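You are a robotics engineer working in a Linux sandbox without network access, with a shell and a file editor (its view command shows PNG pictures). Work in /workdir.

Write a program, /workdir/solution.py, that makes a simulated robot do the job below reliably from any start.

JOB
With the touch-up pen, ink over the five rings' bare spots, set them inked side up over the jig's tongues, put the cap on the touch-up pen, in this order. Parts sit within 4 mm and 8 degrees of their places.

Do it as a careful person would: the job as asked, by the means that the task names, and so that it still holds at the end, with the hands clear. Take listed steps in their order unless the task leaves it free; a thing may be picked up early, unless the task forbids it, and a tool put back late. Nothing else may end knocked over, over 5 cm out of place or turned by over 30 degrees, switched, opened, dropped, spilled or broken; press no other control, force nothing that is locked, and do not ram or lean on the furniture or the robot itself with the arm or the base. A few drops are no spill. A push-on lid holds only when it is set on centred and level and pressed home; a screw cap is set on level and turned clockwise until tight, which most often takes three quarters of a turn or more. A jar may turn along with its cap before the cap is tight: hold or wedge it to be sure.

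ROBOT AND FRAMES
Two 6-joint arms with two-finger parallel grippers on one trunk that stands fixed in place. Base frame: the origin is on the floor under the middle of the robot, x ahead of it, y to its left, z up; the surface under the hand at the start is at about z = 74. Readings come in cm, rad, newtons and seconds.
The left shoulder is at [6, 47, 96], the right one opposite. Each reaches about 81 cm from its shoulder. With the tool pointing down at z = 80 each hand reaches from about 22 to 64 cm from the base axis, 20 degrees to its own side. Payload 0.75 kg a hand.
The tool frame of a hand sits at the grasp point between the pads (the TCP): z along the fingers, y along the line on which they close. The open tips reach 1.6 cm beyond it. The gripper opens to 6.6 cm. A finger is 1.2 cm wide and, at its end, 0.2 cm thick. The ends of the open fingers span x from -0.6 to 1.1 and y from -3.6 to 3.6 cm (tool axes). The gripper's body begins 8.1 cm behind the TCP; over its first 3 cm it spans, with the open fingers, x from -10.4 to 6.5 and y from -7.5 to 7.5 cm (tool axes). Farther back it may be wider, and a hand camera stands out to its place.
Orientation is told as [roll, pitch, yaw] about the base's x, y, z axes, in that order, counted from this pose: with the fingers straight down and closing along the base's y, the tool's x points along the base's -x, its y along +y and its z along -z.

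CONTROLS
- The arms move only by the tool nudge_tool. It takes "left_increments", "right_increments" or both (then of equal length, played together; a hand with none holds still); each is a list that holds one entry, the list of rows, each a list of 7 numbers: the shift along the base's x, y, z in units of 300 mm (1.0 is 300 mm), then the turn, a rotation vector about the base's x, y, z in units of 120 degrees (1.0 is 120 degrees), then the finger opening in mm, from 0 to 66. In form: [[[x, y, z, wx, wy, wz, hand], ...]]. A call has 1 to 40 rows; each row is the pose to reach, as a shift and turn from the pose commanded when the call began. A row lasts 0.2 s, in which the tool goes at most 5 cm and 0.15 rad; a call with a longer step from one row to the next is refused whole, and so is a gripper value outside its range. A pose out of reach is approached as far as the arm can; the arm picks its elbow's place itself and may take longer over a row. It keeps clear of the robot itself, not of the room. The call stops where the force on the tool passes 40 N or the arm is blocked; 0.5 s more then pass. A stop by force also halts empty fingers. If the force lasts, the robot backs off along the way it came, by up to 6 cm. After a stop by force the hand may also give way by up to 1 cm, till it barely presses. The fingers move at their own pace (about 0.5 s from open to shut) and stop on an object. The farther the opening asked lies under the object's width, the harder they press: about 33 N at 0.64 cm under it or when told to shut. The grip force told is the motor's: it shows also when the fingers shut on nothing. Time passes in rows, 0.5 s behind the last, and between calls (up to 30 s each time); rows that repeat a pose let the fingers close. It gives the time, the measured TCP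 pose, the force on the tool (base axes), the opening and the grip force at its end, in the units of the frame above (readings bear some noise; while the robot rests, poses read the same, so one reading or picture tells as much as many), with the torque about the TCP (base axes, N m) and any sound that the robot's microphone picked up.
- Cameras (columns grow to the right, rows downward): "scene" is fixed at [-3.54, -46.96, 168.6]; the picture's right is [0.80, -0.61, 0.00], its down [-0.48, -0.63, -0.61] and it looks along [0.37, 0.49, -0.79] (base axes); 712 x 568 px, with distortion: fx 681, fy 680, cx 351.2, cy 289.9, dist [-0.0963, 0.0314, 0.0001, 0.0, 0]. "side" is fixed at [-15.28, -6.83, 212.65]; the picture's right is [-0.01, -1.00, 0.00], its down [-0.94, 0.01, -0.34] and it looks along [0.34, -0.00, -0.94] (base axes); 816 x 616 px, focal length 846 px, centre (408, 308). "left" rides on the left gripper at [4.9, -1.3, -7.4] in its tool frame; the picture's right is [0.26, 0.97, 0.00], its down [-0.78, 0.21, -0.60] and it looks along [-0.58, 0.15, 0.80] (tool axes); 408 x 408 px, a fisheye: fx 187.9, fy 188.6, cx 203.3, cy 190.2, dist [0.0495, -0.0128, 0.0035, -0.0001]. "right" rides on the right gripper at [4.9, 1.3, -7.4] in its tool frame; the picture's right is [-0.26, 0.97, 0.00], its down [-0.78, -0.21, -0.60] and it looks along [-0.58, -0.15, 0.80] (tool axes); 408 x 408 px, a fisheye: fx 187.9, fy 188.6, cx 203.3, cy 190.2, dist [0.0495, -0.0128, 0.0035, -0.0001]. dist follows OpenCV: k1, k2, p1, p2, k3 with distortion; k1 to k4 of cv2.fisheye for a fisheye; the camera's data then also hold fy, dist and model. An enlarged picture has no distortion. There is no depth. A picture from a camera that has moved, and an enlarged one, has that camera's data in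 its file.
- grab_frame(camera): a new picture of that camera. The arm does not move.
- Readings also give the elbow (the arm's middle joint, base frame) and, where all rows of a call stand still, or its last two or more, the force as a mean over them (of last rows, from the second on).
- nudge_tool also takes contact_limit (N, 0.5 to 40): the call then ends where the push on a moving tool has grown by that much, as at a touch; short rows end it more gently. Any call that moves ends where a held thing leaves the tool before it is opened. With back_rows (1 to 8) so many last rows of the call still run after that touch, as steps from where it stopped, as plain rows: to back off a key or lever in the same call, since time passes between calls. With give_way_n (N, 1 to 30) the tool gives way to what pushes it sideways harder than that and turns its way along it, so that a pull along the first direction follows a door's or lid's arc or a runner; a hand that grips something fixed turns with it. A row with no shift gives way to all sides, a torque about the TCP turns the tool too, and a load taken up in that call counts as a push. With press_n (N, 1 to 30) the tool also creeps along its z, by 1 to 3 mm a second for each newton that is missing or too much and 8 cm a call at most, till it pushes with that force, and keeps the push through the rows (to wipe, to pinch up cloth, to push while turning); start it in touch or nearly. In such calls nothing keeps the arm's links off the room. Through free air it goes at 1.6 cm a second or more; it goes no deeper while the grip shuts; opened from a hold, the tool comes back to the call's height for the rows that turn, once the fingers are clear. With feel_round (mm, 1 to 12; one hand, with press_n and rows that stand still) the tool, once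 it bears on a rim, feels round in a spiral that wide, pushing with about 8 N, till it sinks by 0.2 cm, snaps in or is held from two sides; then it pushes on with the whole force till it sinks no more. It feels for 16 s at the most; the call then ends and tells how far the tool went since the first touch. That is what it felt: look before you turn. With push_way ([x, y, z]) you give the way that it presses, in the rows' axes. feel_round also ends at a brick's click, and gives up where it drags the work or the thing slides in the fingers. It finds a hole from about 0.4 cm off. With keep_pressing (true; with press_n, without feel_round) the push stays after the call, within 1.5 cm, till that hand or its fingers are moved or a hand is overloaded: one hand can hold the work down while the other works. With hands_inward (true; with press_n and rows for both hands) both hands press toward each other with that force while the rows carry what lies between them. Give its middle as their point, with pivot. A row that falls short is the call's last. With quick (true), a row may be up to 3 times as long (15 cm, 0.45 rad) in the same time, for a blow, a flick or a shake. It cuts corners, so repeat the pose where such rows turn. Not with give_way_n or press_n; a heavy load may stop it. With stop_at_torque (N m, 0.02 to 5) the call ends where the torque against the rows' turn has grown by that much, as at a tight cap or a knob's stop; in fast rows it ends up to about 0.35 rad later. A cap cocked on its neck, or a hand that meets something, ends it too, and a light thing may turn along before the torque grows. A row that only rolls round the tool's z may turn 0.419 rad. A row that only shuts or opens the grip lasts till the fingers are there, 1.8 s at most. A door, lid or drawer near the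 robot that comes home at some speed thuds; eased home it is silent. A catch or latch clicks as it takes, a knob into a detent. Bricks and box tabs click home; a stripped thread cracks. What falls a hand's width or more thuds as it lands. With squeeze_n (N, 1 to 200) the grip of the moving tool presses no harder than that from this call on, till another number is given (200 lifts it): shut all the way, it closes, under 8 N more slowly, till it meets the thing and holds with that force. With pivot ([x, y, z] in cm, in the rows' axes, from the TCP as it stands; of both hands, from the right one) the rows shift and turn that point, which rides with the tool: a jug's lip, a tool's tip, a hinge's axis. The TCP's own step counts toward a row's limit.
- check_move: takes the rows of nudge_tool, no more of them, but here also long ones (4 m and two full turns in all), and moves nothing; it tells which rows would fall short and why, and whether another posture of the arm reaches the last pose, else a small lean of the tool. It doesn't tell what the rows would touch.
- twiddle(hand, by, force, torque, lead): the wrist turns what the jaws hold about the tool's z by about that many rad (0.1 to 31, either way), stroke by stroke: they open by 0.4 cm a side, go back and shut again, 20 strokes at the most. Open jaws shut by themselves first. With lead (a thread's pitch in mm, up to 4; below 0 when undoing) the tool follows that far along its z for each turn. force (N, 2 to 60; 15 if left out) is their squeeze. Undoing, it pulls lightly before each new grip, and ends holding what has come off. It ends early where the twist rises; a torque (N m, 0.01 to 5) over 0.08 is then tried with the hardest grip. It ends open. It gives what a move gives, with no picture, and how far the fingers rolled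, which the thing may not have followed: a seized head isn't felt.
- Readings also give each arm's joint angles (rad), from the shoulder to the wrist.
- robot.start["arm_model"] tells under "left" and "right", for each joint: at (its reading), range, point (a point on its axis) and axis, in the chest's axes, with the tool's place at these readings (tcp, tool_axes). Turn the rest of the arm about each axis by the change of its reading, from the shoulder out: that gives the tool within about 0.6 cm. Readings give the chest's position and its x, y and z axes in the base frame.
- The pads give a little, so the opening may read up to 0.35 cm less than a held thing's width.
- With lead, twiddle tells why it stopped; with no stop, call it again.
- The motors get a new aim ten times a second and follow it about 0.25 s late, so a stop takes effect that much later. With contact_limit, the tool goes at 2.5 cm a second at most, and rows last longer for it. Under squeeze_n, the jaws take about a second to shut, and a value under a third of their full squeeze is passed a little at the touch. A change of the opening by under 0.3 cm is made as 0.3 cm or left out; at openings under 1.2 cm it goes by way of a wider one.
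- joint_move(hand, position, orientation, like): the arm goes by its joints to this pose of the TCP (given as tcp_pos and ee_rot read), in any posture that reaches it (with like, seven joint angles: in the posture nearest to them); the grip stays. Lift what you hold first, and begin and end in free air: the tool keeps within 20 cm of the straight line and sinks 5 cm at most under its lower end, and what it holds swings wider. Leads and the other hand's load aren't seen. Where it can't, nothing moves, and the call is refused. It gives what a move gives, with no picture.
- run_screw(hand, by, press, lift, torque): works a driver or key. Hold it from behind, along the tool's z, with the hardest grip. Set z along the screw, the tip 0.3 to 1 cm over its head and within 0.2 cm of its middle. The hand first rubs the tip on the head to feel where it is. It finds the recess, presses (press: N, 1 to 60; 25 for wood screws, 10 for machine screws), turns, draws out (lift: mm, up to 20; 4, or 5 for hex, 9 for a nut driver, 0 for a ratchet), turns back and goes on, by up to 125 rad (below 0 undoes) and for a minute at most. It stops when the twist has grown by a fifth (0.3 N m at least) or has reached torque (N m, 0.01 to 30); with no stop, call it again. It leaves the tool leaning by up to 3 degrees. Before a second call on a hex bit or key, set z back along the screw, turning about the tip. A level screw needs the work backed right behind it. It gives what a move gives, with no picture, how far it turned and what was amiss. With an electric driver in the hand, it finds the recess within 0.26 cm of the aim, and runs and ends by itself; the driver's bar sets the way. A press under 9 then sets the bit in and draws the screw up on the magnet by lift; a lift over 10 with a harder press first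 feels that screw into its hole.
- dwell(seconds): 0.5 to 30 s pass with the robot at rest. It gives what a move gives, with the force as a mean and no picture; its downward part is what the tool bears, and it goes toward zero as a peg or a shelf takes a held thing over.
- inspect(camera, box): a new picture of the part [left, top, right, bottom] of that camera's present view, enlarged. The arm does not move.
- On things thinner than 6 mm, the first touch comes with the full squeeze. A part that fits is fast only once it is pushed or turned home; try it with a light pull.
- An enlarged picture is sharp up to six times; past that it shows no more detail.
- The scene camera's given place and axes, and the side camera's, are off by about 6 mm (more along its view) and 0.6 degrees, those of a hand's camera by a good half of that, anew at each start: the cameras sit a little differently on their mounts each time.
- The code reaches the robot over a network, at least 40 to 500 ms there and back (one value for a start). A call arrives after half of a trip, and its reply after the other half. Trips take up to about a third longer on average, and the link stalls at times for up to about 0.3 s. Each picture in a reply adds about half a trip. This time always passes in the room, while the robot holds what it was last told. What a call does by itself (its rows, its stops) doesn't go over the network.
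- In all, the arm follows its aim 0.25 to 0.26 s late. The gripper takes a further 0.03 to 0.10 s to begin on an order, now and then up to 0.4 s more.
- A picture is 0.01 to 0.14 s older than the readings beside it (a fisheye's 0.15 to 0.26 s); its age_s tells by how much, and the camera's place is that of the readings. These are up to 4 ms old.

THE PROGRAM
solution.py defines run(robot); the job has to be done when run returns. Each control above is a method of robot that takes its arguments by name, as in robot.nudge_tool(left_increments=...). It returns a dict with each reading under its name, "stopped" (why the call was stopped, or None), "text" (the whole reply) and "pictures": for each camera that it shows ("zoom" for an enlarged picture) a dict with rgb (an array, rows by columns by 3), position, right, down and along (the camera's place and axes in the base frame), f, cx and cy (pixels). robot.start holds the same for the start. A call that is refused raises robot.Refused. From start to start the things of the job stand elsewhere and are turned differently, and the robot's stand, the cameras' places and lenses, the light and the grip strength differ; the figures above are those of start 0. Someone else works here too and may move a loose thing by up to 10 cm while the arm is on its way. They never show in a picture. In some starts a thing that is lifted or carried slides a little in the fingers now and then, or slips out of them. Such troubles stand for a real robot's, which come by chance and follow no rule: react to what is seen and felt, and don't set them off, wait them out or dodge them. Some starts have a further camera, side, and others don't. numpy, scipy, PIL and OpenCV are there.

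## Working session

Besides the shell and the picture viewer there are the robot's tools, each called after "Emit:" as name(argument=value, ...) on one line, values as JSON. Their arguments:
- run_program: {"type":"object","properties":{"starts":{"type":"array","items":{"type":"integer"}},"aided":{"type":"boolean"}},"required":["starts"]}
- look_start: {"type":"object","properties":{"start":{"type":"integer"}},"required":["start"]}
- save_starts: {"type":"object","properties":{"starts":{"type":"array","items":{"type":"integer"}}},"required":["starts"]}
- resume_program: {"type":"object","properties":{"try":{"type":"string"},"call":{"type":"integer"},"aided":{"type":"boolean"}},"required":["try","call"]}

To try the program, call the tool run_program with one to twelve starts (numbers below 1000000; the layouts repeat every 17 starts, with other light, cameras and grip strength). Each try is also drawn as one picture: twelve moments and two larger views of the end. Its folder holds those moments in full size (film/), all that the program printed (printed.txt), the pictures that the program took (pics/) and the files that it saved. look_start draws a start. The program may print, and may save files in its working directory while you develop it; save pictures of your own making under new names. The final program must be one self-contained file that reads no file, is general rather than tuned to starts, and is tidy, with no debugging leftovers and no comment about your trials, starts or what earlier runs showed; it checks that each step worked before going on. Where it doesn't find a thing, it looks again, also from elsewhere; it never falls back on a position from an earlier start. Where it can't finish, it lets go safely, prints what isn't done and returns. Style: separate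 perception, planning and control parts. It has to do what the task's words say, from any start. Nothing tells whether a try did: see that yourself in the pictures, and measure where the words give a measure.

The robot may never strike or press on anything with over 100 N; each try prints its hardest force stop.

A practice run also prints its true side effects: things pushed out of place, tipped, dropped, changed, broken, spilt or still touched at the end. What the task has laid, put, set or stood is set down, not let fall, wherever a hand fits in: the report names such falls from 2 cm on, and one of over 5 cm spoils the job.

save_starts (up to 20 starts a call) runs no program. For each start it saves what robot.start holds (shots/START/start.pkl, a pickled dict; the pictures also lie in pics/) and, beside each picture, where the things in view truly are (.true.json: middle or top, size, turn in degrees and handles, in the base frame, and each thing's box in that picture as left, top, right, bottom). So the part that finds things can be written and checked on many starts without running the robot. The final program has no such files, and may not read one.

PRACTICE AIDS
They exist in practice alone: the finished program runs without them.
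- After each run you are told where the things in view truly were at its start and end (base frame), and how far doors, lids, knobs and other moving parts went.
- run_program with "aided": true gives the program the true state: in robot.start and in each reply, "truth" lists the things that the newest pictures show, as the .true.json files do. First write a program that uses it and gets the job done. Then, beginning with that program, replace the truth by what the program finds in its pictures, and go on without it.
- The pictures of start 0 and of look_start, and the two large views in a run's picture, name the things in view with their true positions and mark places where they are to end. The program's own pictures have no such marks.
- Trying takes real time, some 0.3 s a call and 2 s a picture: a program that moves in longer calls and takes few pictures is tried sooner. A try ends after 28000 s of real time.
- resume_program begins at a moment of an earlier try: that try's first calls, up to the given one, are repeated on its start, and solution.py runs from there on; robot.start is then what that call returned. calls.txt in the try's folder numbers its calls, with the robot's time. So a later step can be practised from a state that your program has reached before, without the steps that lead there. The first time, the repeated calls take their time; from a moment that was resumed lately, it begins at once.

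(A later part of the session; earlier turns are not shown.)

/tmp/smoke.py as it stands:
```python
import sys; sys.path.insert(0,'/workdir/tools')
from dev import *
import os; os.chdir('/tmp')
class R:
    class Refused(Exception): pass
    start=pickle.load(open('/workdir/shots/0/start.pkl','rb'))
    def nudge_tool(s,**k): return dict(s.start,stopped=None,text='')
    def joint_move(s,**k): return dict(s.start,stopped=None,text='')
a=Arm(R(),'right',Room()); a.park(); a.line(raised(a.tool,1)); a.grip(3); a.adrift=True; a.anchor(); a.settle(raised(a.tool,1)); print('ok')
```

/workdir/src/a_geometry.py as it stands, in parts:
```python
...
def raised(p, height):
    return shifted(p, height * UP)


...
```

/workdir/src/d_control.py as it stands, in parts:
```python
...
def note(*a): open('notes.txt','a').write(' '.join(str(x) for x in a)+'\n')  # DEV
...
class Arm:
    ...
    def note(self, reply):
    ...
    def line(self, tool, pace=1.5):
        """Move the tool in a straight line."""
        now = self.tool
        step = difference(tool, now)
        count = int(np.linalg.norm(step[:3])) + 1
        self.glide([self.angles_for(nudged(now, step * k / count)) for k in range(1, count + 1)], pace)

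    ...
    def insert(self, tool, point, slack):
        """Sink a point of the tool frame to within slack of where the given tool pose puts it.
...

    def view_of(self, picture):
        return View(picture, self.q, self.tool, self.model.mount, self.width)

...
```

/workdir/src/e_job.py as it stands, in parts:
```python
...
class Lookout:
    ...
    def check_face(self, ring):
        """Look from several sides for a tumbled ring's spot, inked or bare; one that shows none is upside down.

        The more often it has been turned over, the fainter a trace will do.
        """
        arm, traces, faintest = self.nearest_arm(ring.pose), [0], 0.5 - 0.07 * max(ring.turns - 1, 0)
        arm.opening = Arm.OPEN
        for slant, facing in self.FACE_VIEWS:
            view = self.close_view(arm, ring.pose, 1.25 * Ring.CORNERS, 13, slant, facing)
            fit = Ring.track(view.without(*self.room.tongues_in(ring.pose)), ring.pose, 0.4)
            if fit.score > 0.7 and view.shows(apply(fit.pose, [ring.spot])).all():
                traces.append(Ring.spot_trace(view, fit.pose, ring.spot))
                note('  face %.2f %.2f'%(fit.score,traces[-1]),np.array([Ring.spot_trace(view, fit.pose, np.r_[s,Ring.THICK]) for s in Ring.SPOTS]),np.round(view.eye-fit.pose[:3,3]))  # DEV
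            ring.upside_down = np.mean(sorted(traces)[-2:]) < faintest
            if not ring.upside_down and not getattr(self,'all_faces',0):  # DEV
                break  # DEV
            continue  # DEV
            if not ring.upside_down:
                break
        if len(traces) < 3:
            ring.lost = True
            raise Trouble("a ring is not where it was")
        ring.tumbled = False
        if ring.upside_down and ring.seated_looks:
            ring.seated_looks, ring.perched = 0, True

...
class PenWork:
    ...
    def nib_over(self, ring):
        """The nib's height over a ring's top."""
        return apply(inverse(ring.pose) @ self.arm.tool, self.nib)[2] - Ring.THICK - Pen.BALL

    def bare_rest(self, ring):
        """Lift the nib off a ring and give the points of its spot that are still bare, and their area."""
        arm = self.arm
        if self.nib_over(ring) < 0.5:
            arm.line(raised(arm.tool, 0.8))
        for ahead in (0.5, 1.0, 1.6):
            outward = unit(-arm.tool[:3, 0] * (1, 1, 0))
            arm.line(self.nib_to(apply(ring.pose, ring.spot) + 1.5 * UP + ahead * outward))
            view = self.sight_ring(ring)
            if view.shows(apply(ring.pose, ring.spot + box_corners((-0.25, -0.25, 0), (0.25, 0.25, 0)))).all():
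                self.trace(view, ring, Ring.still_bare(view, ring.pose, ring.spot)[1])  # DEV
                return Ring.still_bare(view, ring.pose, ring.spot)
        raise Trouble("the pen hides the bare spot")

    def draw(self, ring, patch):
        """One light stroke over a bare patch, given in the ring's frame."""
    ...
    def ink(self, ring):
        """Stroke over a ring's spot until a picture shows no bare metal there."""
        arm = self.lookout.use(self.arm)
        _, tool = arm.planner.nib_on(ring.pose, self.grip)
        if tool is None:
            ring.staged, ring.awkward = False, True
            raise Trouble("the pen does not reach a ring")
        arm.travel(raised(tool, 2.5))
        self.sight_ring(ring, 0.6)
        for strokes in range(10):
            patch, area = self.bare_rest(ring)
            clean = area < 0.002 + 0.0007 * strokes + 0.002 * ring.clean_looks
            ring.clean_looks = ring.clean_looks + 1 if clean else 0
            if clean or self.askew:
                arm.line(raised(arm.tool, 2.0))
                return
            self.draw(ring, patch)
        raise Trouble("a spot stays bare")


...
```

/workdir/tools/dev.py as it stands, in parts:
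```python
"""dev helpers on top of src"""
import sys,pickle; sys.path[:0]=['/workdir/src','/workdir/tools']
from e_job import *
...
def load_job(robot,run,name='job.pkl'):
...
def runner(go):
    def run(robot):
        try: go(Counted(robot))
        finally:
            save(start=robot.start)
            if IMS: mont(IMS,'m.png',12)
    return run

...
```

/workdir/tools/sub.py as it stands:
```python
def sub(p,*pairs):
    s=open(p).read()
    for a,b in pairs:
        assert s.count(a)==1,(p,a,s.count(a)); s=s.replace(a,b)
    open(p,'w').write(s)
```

```bash
cd /workdir; grep -E 'TROUBLE|MENDED|FACE|face 0|face 1|stands|FORCE|SHORT' runs/060_start12/notes.txt | cut -c1-150
```

```text
  stands [ 0.5 -0.8  0.2  0.6  0.3  0.1] lean 7.6 [-1.5  0.6  4.2]
  face 1.00 0.15 [ 0.34  0.22 -0.01  0.49  0.14] [-1.  1. 13.]
  face 0.99 0.10 [ 0.25  0.16  0.38 -0.04  0.1 ] [-5. -0. 12.]
  face 1.00 0.03 [0.19 0.17 0.16 0.02 0.03] [-2. -4. 13.]
  face 1.00 0.33 [-0.03  0.2   0.3   0.19  0.33] [-1.  5. 12.]
  face 0.99 0.27 [-0.07 -0.01  0.5  -0.06  0.28] [ 5. -0. 13.]
  face 0.99 0.08 [-0.16  0.27  0.09  0.16  0.12] [ 2.  7. 11.]
FACE down True truth (180, array([33.2, 20. , 74.2]))
  stands [ 0.6 -0.6  2.   0.9  0.5  1. ] lean 7.9 [0.  0.  5.5]
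  face 1.00 0.86 [ 0.37 -0.11  0.23  0.08  0.86] [-1.  1. 13.]
  face 0.98 0.85 [-0.    0.22  0.03  0.15  0.85] [-5. -0. 12.]
  face 1.00 0.61 [0.   0.34 0.15 0.05 0.61] [-1. -4. 12.]
  face 1.00 0.84 [ 0.26  0.04 -0.01  0.19  0.83] [-0.  5. 12.]
  face 1.00 0.86 [0.46 0.4  0.01 0.13 0.85] [ 5. -0. 12.]
  face 1.00 0.61 [0.03 0.05 0.18 0.29 0.61] [ 3.  7. 11.]
FACE down False truth (0, array([33.9, 20. , 74.2]))
MENDED True
  stands [ 0.3 -0.6  1.9  0.7 -1.6 -1. ] lean 7.7 [-1.5  2.2  3.8]
  face 1.00 0.39 [0.04 0.51 0.33 0.38 0.42] [-1.  1. 13.]
  face 1.00 0.28 [0.32 0.19 0.22 0.28 0.22] [-5. -1. 12.]
  face 1.00 0.18 [-0.03  0.12  0.06  0.17  0.12] [-2. -5. 13.]
  face 1.00 0.38 [ 0.44 -0.02  0.07  0.37  0.37] [-0.  5. 13.]
  face 0.99 0.21 [0.23 0.15 0.44 0.21 0.3 ] [ 5. -0. 13.]
  face 1.00 0.09 [-0.05  0.08  0.25  0.09  0.22] [ 1.  8. 11.]
FACE down True truth (180, array([39.4, 28.8, 74.2]))
  stands [0.2 0.9 0.9 0.9 1.2 0.5] lean 7.9 [-2.1  1.7  3.2]
  face 1.00 0.74 [0.31 0.41 0.31 0.74 0.23] [-1.  1. 13.]
  face 1.00 0.85 [ 0.08  0.06  0.09  0.85 -0.06] [-5. -1. 12.]
  face 1.00 0.55 [0.24 0.14 0.09 0.55 0.1 ] [-1. -5. 13.]
  face 1.00 0.84 [0.1  0.05 0.06 0.84 0.07] [-1.  5. 12.]
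  face 0.98 0.59 [ 0.31  0.23 -0.01  0.58  0.55] [ 5. -0. 13.]
  face 1.00 0.74 [-0.05  0.18  0.32  0.74  0.18] [-1.  8. 11.]
FACE down False truth (0, array([39.4, 29.1, 74.2]))
MENDED True
  stands [ 0.8 -0.  -0.5 -0.1 -0.2  0.7] lean 6.9 [-1.3 -0.1  5.5]
STEP check_face 1 t 952.0 look 69 call 342
  face 1.00 -0.01 [-0.2  -0.06  0.38  0.25  0.48] [-1. -0. 13.]
  face 1.00 0.26 [0.38 0.23 0.26 0.18 0.04] [-5.  0. 13.]
  face 1.00 0.21 [ 0.15  0.21  0.52  0.16 -0.14] [-2. -4. 12.]
  face 1.00 0.17 [0.27 0.17 0.19 0.27 0.44] [-1.  5. 13.]
  face 1.00 0.23 [0.1  0.23 0.09 0.37 0.21] [ 5. -1. 13.]
  face 1.00 0.42 [0.4  0.41 0.28 0.25 0.2 ] [-1. -8. 11.]
FACE down True truth (180, array([ 39.4, -31. ,  74.2]))
  stands [-0.1  0.6  0.5  0.3  1.  -0.3] lean 7.5 [0.8 0.5 5.1]
STEP check_face 1 t 1043.4 look 81 call 396
  face 1.00 0.75 [0.09 0.75 0.07 0.05 0.23] [-1. -1. 13.]
  face 1.00 0.87 [0.17 0.86 0.26 0.36 0.11] [-4. -0. 13.]
  face 1.00 0.85 [0.1  0.86 0.27 0.42 0.3 ] [-1. -5. 12.]
  face 1.00 0.81 [ 0.34  0.81 -0.04  0.08  0.34] [-1.  4. 13.]
  face 1.00 0.82 [ 0.32  0.81  0.04 -0.03  0.04] [ 5. -1. 13.]
  face 1.00 0.93 [0.22 0.93 0.21 0.16 0.08] [-7.  3. 11.]
FACE down False truth (0, array([ 39.9, -31.3,  74.2]))
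MENDED True
  stands [ 1.5  1.   1.5  0.9  0.7 -1.4] lean 8.2 [1.4 0.1 3.3]
  face 1.00 -0.13 [ 0.46  0.19 -0.14 -0.04  0.49] [-1. -1. 13.]
  face 1.00 0.34 [ 0.16  0.14  0.34  0.11 -0.12] [-5.  0. 12.]
  face 1.00 -0.04 [ 0.31  0.44 -0.03  0.06  0.16] [-2. -5. 12.]
  face 1.00 0.20 [ 0.23  0.21  0.2   0.29 -0.06] [-2.  4. 12.]
  face 1.00 0.10 [0.12 0.03 0.12 0.1  0.33] [ 4. -1. 12.]
  face 1.00 0.07 [0.18 0.27 0.07 0.27 0.15] [-7. -3. 11.]
FACE down True truth (180, array([36.3, -1.1, 74.2]))
  stands [ 0.3  0.4  1.2  2.1 -0.5 -1.8] lean 8.2 [-3.3 -2.   3.4]
  face 1.00 0.67 [0.06 0.2  0.67 0.09 0.25] [-1. -1. 13.]
  face 1.00 0.87 [0.04 0.22 0.88 0.25 0.17] [-5. -0. 13.]
  face 1.00 0.82 [0.39 0.   0.82 0.12 0.14] [-2. -5. 12.]
  face 1.00 0.68 [0.32 0.38 0.68 0.07 0.19] [-2.  4. 13.]
  face 1.00 0.88 [0.22 0.32 0.88 0.08 0.12] [ 4. -1. 12.]
  face 1.00 0.90 [0.24 0.07 0.9  0.15 0.2 ] [-7. -3. 11.]
FACE down False truth (0, array([36. , -0.8, 74.2]))
MENDED True
  stands [ 0.1  0.5 -2.2 -0.7  0.3  0.4] lean 7.3 [-2.1  3.8  3.6]
STEP check_face 0 t 1402.5 look 127 call 615
  face 0.98 0.04 [0.04 0.18 0.12 0.27 0.32] [-1.  1. 13.]
  face 1.00 -0.03 [-0.05  0.19  0.37  0.17  0.03] [-5.  0. 12.]
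  face 0.99 0.07 [ 0.05  0.25 -0.09  0.01  0.17] [-2. -4. 13.]
  face 0.99 0.30 [ 0.29  0.12 -0.08  0.39  0.1 ] [-0.  5. 12.]
  face 1.00 0.36 [ 0.35  0.04  0.23  0.37 -0.11] [ 5. -0. 13.]
  face 1.00 0.20 [0.2  0.29 0.14 0.34 0.18] [ 2.  7. 11.]
FACE down True truth (180, array([30.4,  8.2, 74.2]))
  stands [ 0.6  0.5 -2.1  0.8 -1.9 -1. ] lean 7.8 [-1.2  2.   4.6]
STEP check_face 0 t 1478.2 look 139 call 666
  face 1.00 0.83 [ 0.83  0.33  0.3  -0.08  0.14] [-1.  1. 13.]
  face 1.00 0.84 [0.84 0.43 0.12 0.01 0.06] [-5. -0. 13.]
  face 1.00 0.75 [0.75 0.33 0.44 0.08 0.11] [-2. -5. 13.]
  face 1.00 0.88 [ 0.88  0.39  0.2  -0.11 -0.02] [-1.  5. 12.]
  face 0.99 0.86 [ 0.86 -0.01 -0.15  0.25  0.29] [ 5. -0. 13.]
  face 1.00 0.73 [ 0.73  0.41  0.42 -0.05  0.4 ] [ 2.  7. 11.]
FACE down False truth (0, array([30.2, 10.8, 74.2]))
MENDED True
```

```bash
cd /workdir; sed -i 's/\[0\], 0.5 - 0.07 \* max(ring.turns - 1, 0)/[0], 0.58 - 0.08 * max(ring.turns - 1, 0)/' src/e_job.py; echo 056_start8 412 5 > tools/run.txt; cat > tools/faces.py <<'E'
import sys,re,numpy as np
np.set_printoptions(precision=2)
tr=[]
for l in open(f'/workdir/runs/{sys.argv[1]}/notes.txt'):
    if l.startswith('  face'): tr.append(float(l.split()[2]))
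    elif l.startswith('FACE'): print(l[:32].strip(),np.array(tr)); tr=[]
    elif re.match('TROUBLE|MENDED (None|False)|  FORCE|  SHORT',l): print(l[:170].strip())
E
```

```text
(no output)
```

Emit:
resume_program(try="056_start8", call=412, aided=true)

```text
start 8: the program ran to its end; ended at 1505 s after 666 calls; force stops 0; side effects: none; picture: runs/061_start8/film.png
truly, at the start (base frame, cm): touch-up pen middle [25.8, -18.6, 81.7], turned -90.0 degrees; drying jig middle [43.4, 14.0, 75.5], turned -90.0 degrees; coated ring middle [30.7, 39.4, 74.2], turned -125.0 degrees; coated ring middle [28.7, 32.6, 74.2], turned -2.0 degrees; coated ring middle [27.8, 14.7, 74.2], turned -93.0 degrees; coated ring middle [43.7, -16.9, 74.2], turned -144.0 degrees; coated ring middle [25.8, 1.1, 74.2], turned -172.0 degrees; pen cap middle [26.0, -12.4, 76.5], turned -90.0 degrees; pen holder middle [26.0, -15.3, 77.3], turned -90.0 degrees; drying leaflet middle [64.7, 11.7, 87.3], turned -75.0 degrees
truly, at the end (base frame, cm): touch-up pen middle [25.8, -18.3, 81.7], turned -99.0 degrees; drying jig middle [43.4, 14.0, 75.5], turned -90.0 degrees; coated ring middle [35.1, -3.8, 74.2], turned -48.0 degrees; coated ring middle [31.4, 31.8, 74.2], turned 49.0 degrees; coated ring middle [35.3, 11.2, 74.2], turned -83.0 degrees; coated ring middle [35.0, -28.3, 74.2], turned -140.0 degrees; coated ring middle [34.6, 23.1, 74.2], turned 86.0 degrees; pen cap middle [26.0, -12.4, 76.5], turned -90.0 degrees; pen holder middle [26.0, -15.3, 77.3], turned -90.0 degrees; drying leaflet middle [64.7, 11.7, 87.3], turned -75.0 degrees; lot basket middle [69.6, -28.0, 77.5], turned -86.0 degrees; raw slider middle [28.9, 84.5, 76.5],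 turned -90.0 degrees; raw rectangle ring middle [33.2, 84.5, 76.5], turned -90.0 degrees; raw d-ring middle [37.5, 84.5, 76.6], turned -90.0 degrees; raw rectangle ring middle [41.8, 84.5, 76.5], turned -90.0 degrees; casting holder middle [39.6, 84.5, 74.8], turned -90.0 degrees
truly, parts that move: tray left inner wall turns from 90 (shut) to 0 (open) degrees: 0 at the start, 0 to 0 on the way, 0 at the end; tray left wall top turns from 90 (shut) to 0 (open) degrees: 0 at the start, 0 to 0 on the way, 0 at the end; tray left front ear turns from 90 (shut) to 0 (open) degrees: 0 at the start, 0 to 0 on the way, 0 at the end; tray left outer wall turns from 90 (shut) to 0 (open) degrees: 0 at the start, 0 to 0 on the way, 0 at the end; tray left back ear turns from 90 (shut) to 0 (open) degrees: 0 at the start, 0 to 0 on the way, 0 at the end; tray front wall turns from 90 (shut) to 0 (open) degrees: 0 at the start, 0 to 0 on the way, 0 at the end
```

```bash
cd /workdir; python tools/faces.py 061_start8; echo 056_start3 439 5 > tools/run.txt
```

```text
FACE down True truth (180, array [0.22 0.2  0.24 0.04 0.07 0.08]
FACE down False truth (0, array( [0.71 0.62 0.85 0.75 0.74 0.77]
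FACE down True truth (180, array [ 0.24  0.28  0.26  0.34  0.18 -0.08]
FACE down False truth (0, array( [0.72 0.73 0.8  0.45 0.73 0.26]
FACE down True truth (180, array [0.19 0.14 0.23 0.31 0.26 0.31]
TROUBLE Trouble('the fingers did not get down to the table') ['turn_over', 'pick', 'pinch']
TROUBLE Trouble('the fingers did not get down to the table') ['turn_over', 'pick', 'pinch']
FACE down False truth (0, array( [0.69 0.78 0.79 0.36 0.8  0.67]
FACE down True truth (180, array [ 0.45  0.21  0.16 -0.04  0.24 -0.11]
FACE down False truth (0, array( [0.76 0.66 0.77 0.74 0.74 0.79]
FACE down True truth (180, array [-0.13  0.07  0.24  0.15  0.25  0.17]
FACE down False truth (0, array( [0.83 0.83 0.74 0.68 0.82 0.75]
```

Emit:
resume_program(try="056_start3", call=439, aided=true)

```text
start 3: the program ran to its end; ended at 1632 s after 715 calls; force stops 0; side effects: none; picture: runs/062_start3/film.png
truly, at the start (base frame, cm): touch-up pen middle [47.0, -24.5, 81.7], turned -71.0 degrees; drying jig middle [58.4, 9.0, 75.5], turned -90.0 degrees; coated ring middle [37.8, 25.2, 74.2], turned -122.0 degrees; coated ring middle [42.5, 38.6, 74.2], turned -178.0 degrees; coated ring middle [40.8, 8.9, 74.2], turned 122.0 degrees; coated ring middle [46.3, 19.4, 74.2], turned -150.0 degrees; coated ring middle [37.3, -11.0, 74.2], turned 162.0 degrees; pen cap middle [45.1, -18.6, 76.5], turned -71.0 degrees; pen holder middle [46.1, -21.3, 77.3], turned -71.0 degrees; drying leaflet middle [79.6, 21.3, 87.3], turned -97.0 degrees
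truly, at the end (base frame, cm): touch-up pen middle [47.0, -24.6, 81.7], turned -70.0 degrees; drying jig middle [58.4, 9.0, 75.5], turned -90.0 degrees; coated ring middle [47.3, 15.0, 74.2], turned -131.0 degrees; coated ring middle [43.2, 6.1, 74.2], turned 85.0 degrees; coated ring middle [40.3, 26.8, 74.2], turned 131.0 degrees; coated ring middle [33.8, 0.3, 74.2], turned 131.0 degrees; coated ring middle [33.9, -12.2, 74.2], turned 141.0 degrees; pen cap middle [45.1, -18.7, 76.5], turned -72.0 degrees; pen holder middle [46.0, -21.4, 77.3], turned -72.0 degrees; drying leaflet middle [79.6, 21.3, 87.3], turned -97.0 degrees; ring bundle middle [54.6, -59.0, 76.1], turned -75.0 degrees; tray left front ear middle [43.5, -77.2, 74.1], turned to 0.0 degrees (shut 90.0, open 0.0); tray left inner wall middle [52.6, -71.7, 74.1], turned to 0.0 degrees (shut 90.0, open 0.0)
truly, parts that move: tray left front ear turns from 90 (shut) to 0 (open) degrees: 0 at the start, 0 to 0 on the way, 0 at the end; tray left inner wall turns from 90 (shut) to 0 (open) degrees: 0 at the start, 0 to 0 on the way, 0 at the end; tray left wall top turns from 90 (shut) to 0 (open) degrees: 0 at the start, 0 to 0 on the way, 0 at the end
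```

```bash
cd /workdir; python tools/faces.py 062_start3
```

```text
FACE down True truth (180, array [ 0.29  0.15  0.16  0.19 -0.05  0.14]
FACE down False truth (0, array( [0.83 0.86 0.69 0.71 0.94 0.86]
FACE down True truth (180, array [ 0.31  0.12  0.06  0.29  0.07 -0.05]
FACE down False truth (0, array( [0.76 0.75 0.83 0.86 0.7  0.44]
FACE down True truth (180, array [ 0.21  0.22  0.24  0.15 -0.03  0.09]
TROUBLE Trouble('the ring is not seen in the fingers') ['turn_over', 'pick', 'sight_held']
FACE down False truth (0, array( [0.86 0.78 0.92 0.8  0.32 0.86]
FACE down True truth (180, array [0.08 0.18 0.29 0.25 0.37 0.18]
FACE down False truth (0, array( [0.68 0.88 0.61 0.67 0.74 0.88]
FACE down True truth (180, array [ 0.09 -0.14  0.05  0.07  0.12  0.13]
FACE down False truth (0, array( [0.69 0.82 0.69 0.39 0.9  0.55]
```

```bash
cd /workdir; grep -B9 -A12 -m1 'did not get down' runs/061_start8/notes.txt | cut -c1-130; grep pinch runs/06[012]*/notes.txt | grep -v TROUBLE | awk -F'[][]' '{split($2,a," "); printf "%s ", a[3]}'; echo; grep -B4 -A4 'not seen' runs/062_start3/notes.txt | cut -c1-130
```

```text
      low [ 0.7  1.7 14.6] 1.9 [ 0.6  0.3 -1.1]
      low [-1.6  0.3 11.7] 1.4 [-0.2 -0.2  0. ]
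      low [-0.   0.1 11.8] 1.6 [-0.1  0.2 -0.8]
      low [-0.4 -0.4  9.9] 1.6 [-0.2  0.5 -1. ]
      low [ 0.7 -0.5  8.1] 1.6 [ 0.   1.6 -2.6]
      low [ 0.  -0.2  6.7] 4.5 [ 0.1  2.3 -3.3]
      low [1.  0.6 7. ] 3.6 [ 0.5  2.7 -3.9]
      low [1.4 1.2 7.7] 5.4 [ 0.5  2.5 -3.8]
  pinch [1.4 1.2 3.7] [-1.7 -4.5  5.4]
TROUBLE Trouble('the fingers did not get down to the table') ['turn_over', 'pick', 'pinch']
STEP turn_over 2 t 1016.8 look 72 call 352
  turn ('right', array([34.08, 12.36, 76.71]), array([-0.03, -0.99, -0.12]))
  lying 0.77 95 [-1.3 -1.3  0.2  0.2 -0.   0.1]
  lying 0.68 84 [ 1.  -0.3 -0.2 -0.  -0.   0. ]
      low [ 1.  -0.2 11.3] 1.5 [ 0.6  0.5 -1.1]
      low [-0.1 -0.8  9.3] 1.9 [ 0.5  1.2 -1.7]
      low [-0.5  0.2  7.5] 0.4 [ 0.8  1.9 -2.8]
      low [-0.5 -0.7  5.8] 1.9 [ 0.6  2.5 -3.4]
      low [0.1 1.4 8. ] 3.7 [ 1.9  4.  -4.8]
  pinch [0.1 1.4 4. ] [ 0.1 -1.6  3.7]
TROUBLE Trouble('the fingers did not get down to the table') ['turn_over', 'pick', 'pinch']
STEP turn_over 2 t 1028.6 look 74 call 364
-0.4 1.1 2.1 1.8 1.1 1.9 0.9 1.8 1.4 1.2 0.9 1.1 1. 3. 1.8 0.7 1.4 2. 1.4 1.5 0.9 1.2 3.7 4. 1.3 0.6 1.7 0.9 1.3 1.6 0.8 1.4 0.9 1. 0.7 0.9 1.3 0.8 2.2 0.7 1. 0.4 1.7 0. 1.6 
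      low [-0.4  0.6  5.3] 6.0 [-0.1  0.1 -0.9]
  pinch [-0.4  0.6  1.3] [ 2.4 -0.9  6. ]
  eased [-0.4  0.3  1.7] [-1.  -0.2 -0.8]
  held 0.54 50 [-0.6 -0.1 -0.7 -0.7  0.3  1.7] 3.27
TROUBLE Trouble('the ring is not seen in the fingers') ['turn_over', 'pick', 'sight_held']
STEP deliver t 1048.5 look 68 call 325
      low [-0.4 -0.5 15.5] 0.8 [-0.1  0.1  0. ]
      low [-0.2 -0.3 13.4] 1.5 [-0.  0. -0.]
      low [-0.  -0.4 11.6] 2.2 [-0.1  0.  -0.1]
```

```bash
cd /workdir; cat > /tmp/e3.py <<'E'
import sys; sys.path.insert(0,'/workdir/tools')
from sub import sub
sub('src/e_job.py',
('''            if not ring.upside_down and not getattr(self,'all_faces',0):  # DEV
                break  # DEV
            continue  # DEV
''',''),
('''    def bare_rest(self, ring):
        """Lift the nib off a ring and give the points of its spot that are still bare, and their area."""
        arm = self.arm
        if self.nib_over(ring) < 0.5:
            arm.line(raised(arm.tool, 0.8))
''','''    def bare_rest(self, ring, dried):
        """Lift the nib off a ring and give the points of its spot that are still bare, and their area.

        Wet ink can glare like metal, so it may be left to dry first.
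        """
        arm = self.arm
        if self.nib_over(ring) < 0.5:
            arm.line(raised(arm.tool, 0.8))
        if dried:
            arm.wait(30)
'''),
('''self.bare_rest(ring)
''','''self.bare_rest(ring, strokes in (3, 6, 9))
'''))
sub('src/d_control.py',('''    def view_of(self''','''    def wait(self, seconds):
        self.note(self.robot.dwell(seconds=seconds))

    def view_of(self'''))
E
python /tmp/e3.py; python /tmp/smoke.py; cp tools/exp.py tools/exp_turn.py; cat > tools/exp.py <<'E'
from dev import *
def go(robot):
    job=load_job(robot,'059_start17','job124.pkl')
    ring=[r for r in job.room.rings if r.tongue==1][0]
    try: job.pen.ink(ring)
    except Trouble as e: note('TROUBLE',e)
    job.pen.arm.line(raised(job.pen.arm.tool,-2))
    job.pen.draw(ring,ring.spot+np.array([[-.2,0,0],[.2,0.01,0],[0,0.02,0]]))
    for k in range(10):
        job.pen.bare_rest(ring,False); job.pen.arm.wait(4)
run=runner(go)
E
```

```text
ok
```

Emit:
resume_program(try="059_start17", call=124, aided=true)

```text
start 17: the program ran to its end; ended at 390 s after 114 calls; force stops 0; side effects: tu pen is still touched; picture: runs/063_start17/film.png
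truly, at the start (base frame, cm): touch-up pen middle [40.3, -33.3, 81.7], turned -101.0 degrees; drying jig middle [43.4, 4.0, 75.5], turned -90.0 degrees; coated ring middle [32.3, 22.8, 74.2], turned -115.0 degrees; coated ring middle [33.2, -17.9, 74.2], turned -4.0 degrees; coated ring middle [33.6, 5.6, 74.2], turned 152.0 degrees; coated ring middle [26.1, -3.3, 74.2], turned -51.0 degrees; coated ring middle [26.0, -19.6, 74.2], turned -13.0 degrees; pen holder middle [41.1, -30.1, 77.3], turned -101.0 degrees; pen cap middle [41.6, -27.2, 76.5], turned -101.0 degrees; drying leaflet middle [65.4, 16.3, 87.3], turned -97.0 degrees; ring bundle middle [39.6, -64.0, 76.1], turned -75.0 degrees; lot basket middle [69.6, -38.0, 77.5], turned -86.0 degrees
truly, at the end (base frame, cm): touch-up pen middle [31.0, -17.5, 83.1], turned -76.0 degrees; drying jig middle [43.4, 4.0, 75.5], turned -90.0 degrees; coated ring middle [35.0, -1.9, 74.2], turned -45.0 degrees; coated ring middle [33.2, -17.6, 74.2], turned -4.0 degrees; coated ring middle [33.6, 5.6, 74.2], turned 152.0 degrees; coated ring middle [26.1, -3.3, 74.2], turned -51.0 degrees; coated ring middle [25.9, -19.6, 74.2], turned -13.0 degrees; pen cap middle [41.6, -27.3, 76.5], turned -101.0 degrees; pen holder middle [41.0, -30.1, 77.3], turned -101.0 degrees; raw slider middle [28.9, 74.5, 76.5], turned -90.0 degrees; raw rectangle ring middle [33.2, 74.5, 76.5], turned -90.0 degrees; raw d-ring middle [37.5, 74.5, 76.6], turned -90.0 degrees; raw rectangle ring middle [41.8, 74.5, 76.5], turned -90.0 degrees; casting holder middle [39.6, 74.5, 74.8], turned -90.0 degrees; raw slider middle [46.1, 74.5, 76.5], turned -90.0 degrees; raw rectangle ring middle [50.4, 74.5, 76.5], turned -90.0 degrees
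truly, parts that move: tray left inner wall turns from 90 (shut) to 0 (open) degrees: 0 at the start, 0 to 0 on the way, 0 at the end; tray left wall top turns from 90 (shut) to 0 (open) degrees: 0 at the start, 0 to 0 on the way, 0 at the end; tray left front ear turns from 90 (shut) to 0 (open) degrees: 0 at the start, 0 to 0 on the way, 0 at the end; tray left outer wall turns from 90 (shut) to 0 (open) degrees: 0 at the start, 0 to 0 on the way, 0 at the end
```

```bash
cd /workdir; grep -E '^ring|TROUBLE' runs/063_start17/notes.txt | tr '\n' ';'
```

```text
ring 1 area 7.63 t 224.2;ring 1 area 1.56 t 241.0;ring 1 area 5.94 t 258.6;ring 1 area 0.00 t 304.2;ring 1 area 3.94 t 327.8;ring 1 area 4.00 t 334.2;ring 1 area 4.69 t 340.5;ring 1 area 0.00 t 346.8;ring 1 area 0.00 t 353.2;ring 1 area 0.00 t 359.5;ring 1 area 0.00 t 366.1;ring 1 area 0.00 t 372.4;ring 1 area 0.00 t 378.8;ring 1 area 0.00 t 385.2;
```

```bash
cd /workdir; ls; cat tools/exp_whole.py; cat tools/build.py; wc -l src/*.py; cat tools/brief.sh
```

```text
pics
runs
shots
solution.py
src
start0
tools
from dev import *
import e_job
run=runner(e_job.run)
"""build.py final|dev : write /workdir/solution.py"""
import sys,glob,re
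if sys.argv[1]=='dev':
    open('/workdir/solution.py','w').write("import sys; sys.path.insert(0,'/workdir/tools')\nfrom exp import run\n")
else:
    out=[]
    for f in sorted(glob.glob('/workdir/src/[a-e]_*.py')):
        lines=[l for l in open(f).read().splitlines() if not l.rstrip().endswith('# DEV')]
        out.append('\n'.join(lines).strip('\n'))
    text='\n\n\n'.join(out)+'\n'
    text=re.sub(r'\n\n(class Trouble)',r'\n\n\1',text)
    assert 'DEV' not in text and 'open(' not in text
    compile(text,'solution.py','exec')
    open('/workdir/solution.py','w').write(text)
    print(len(text.splitlines()),'lines')
   226 src/a_geometry.py
   758 src/b_perception.py
   517 src/c_planning.py
   337 src/d_control.py
   904 src/e_job.py
  2742 total
#!/bin/bash
# brief.sh RUN [from-pattern]
sed -n "/${2:-STEP}/,\$p" /workdir/runs/$1/notes.txt | grep -vE '^\s+(low|pen |press|touch|lying|eased|holder)|^ring' | cut -c1-170
```

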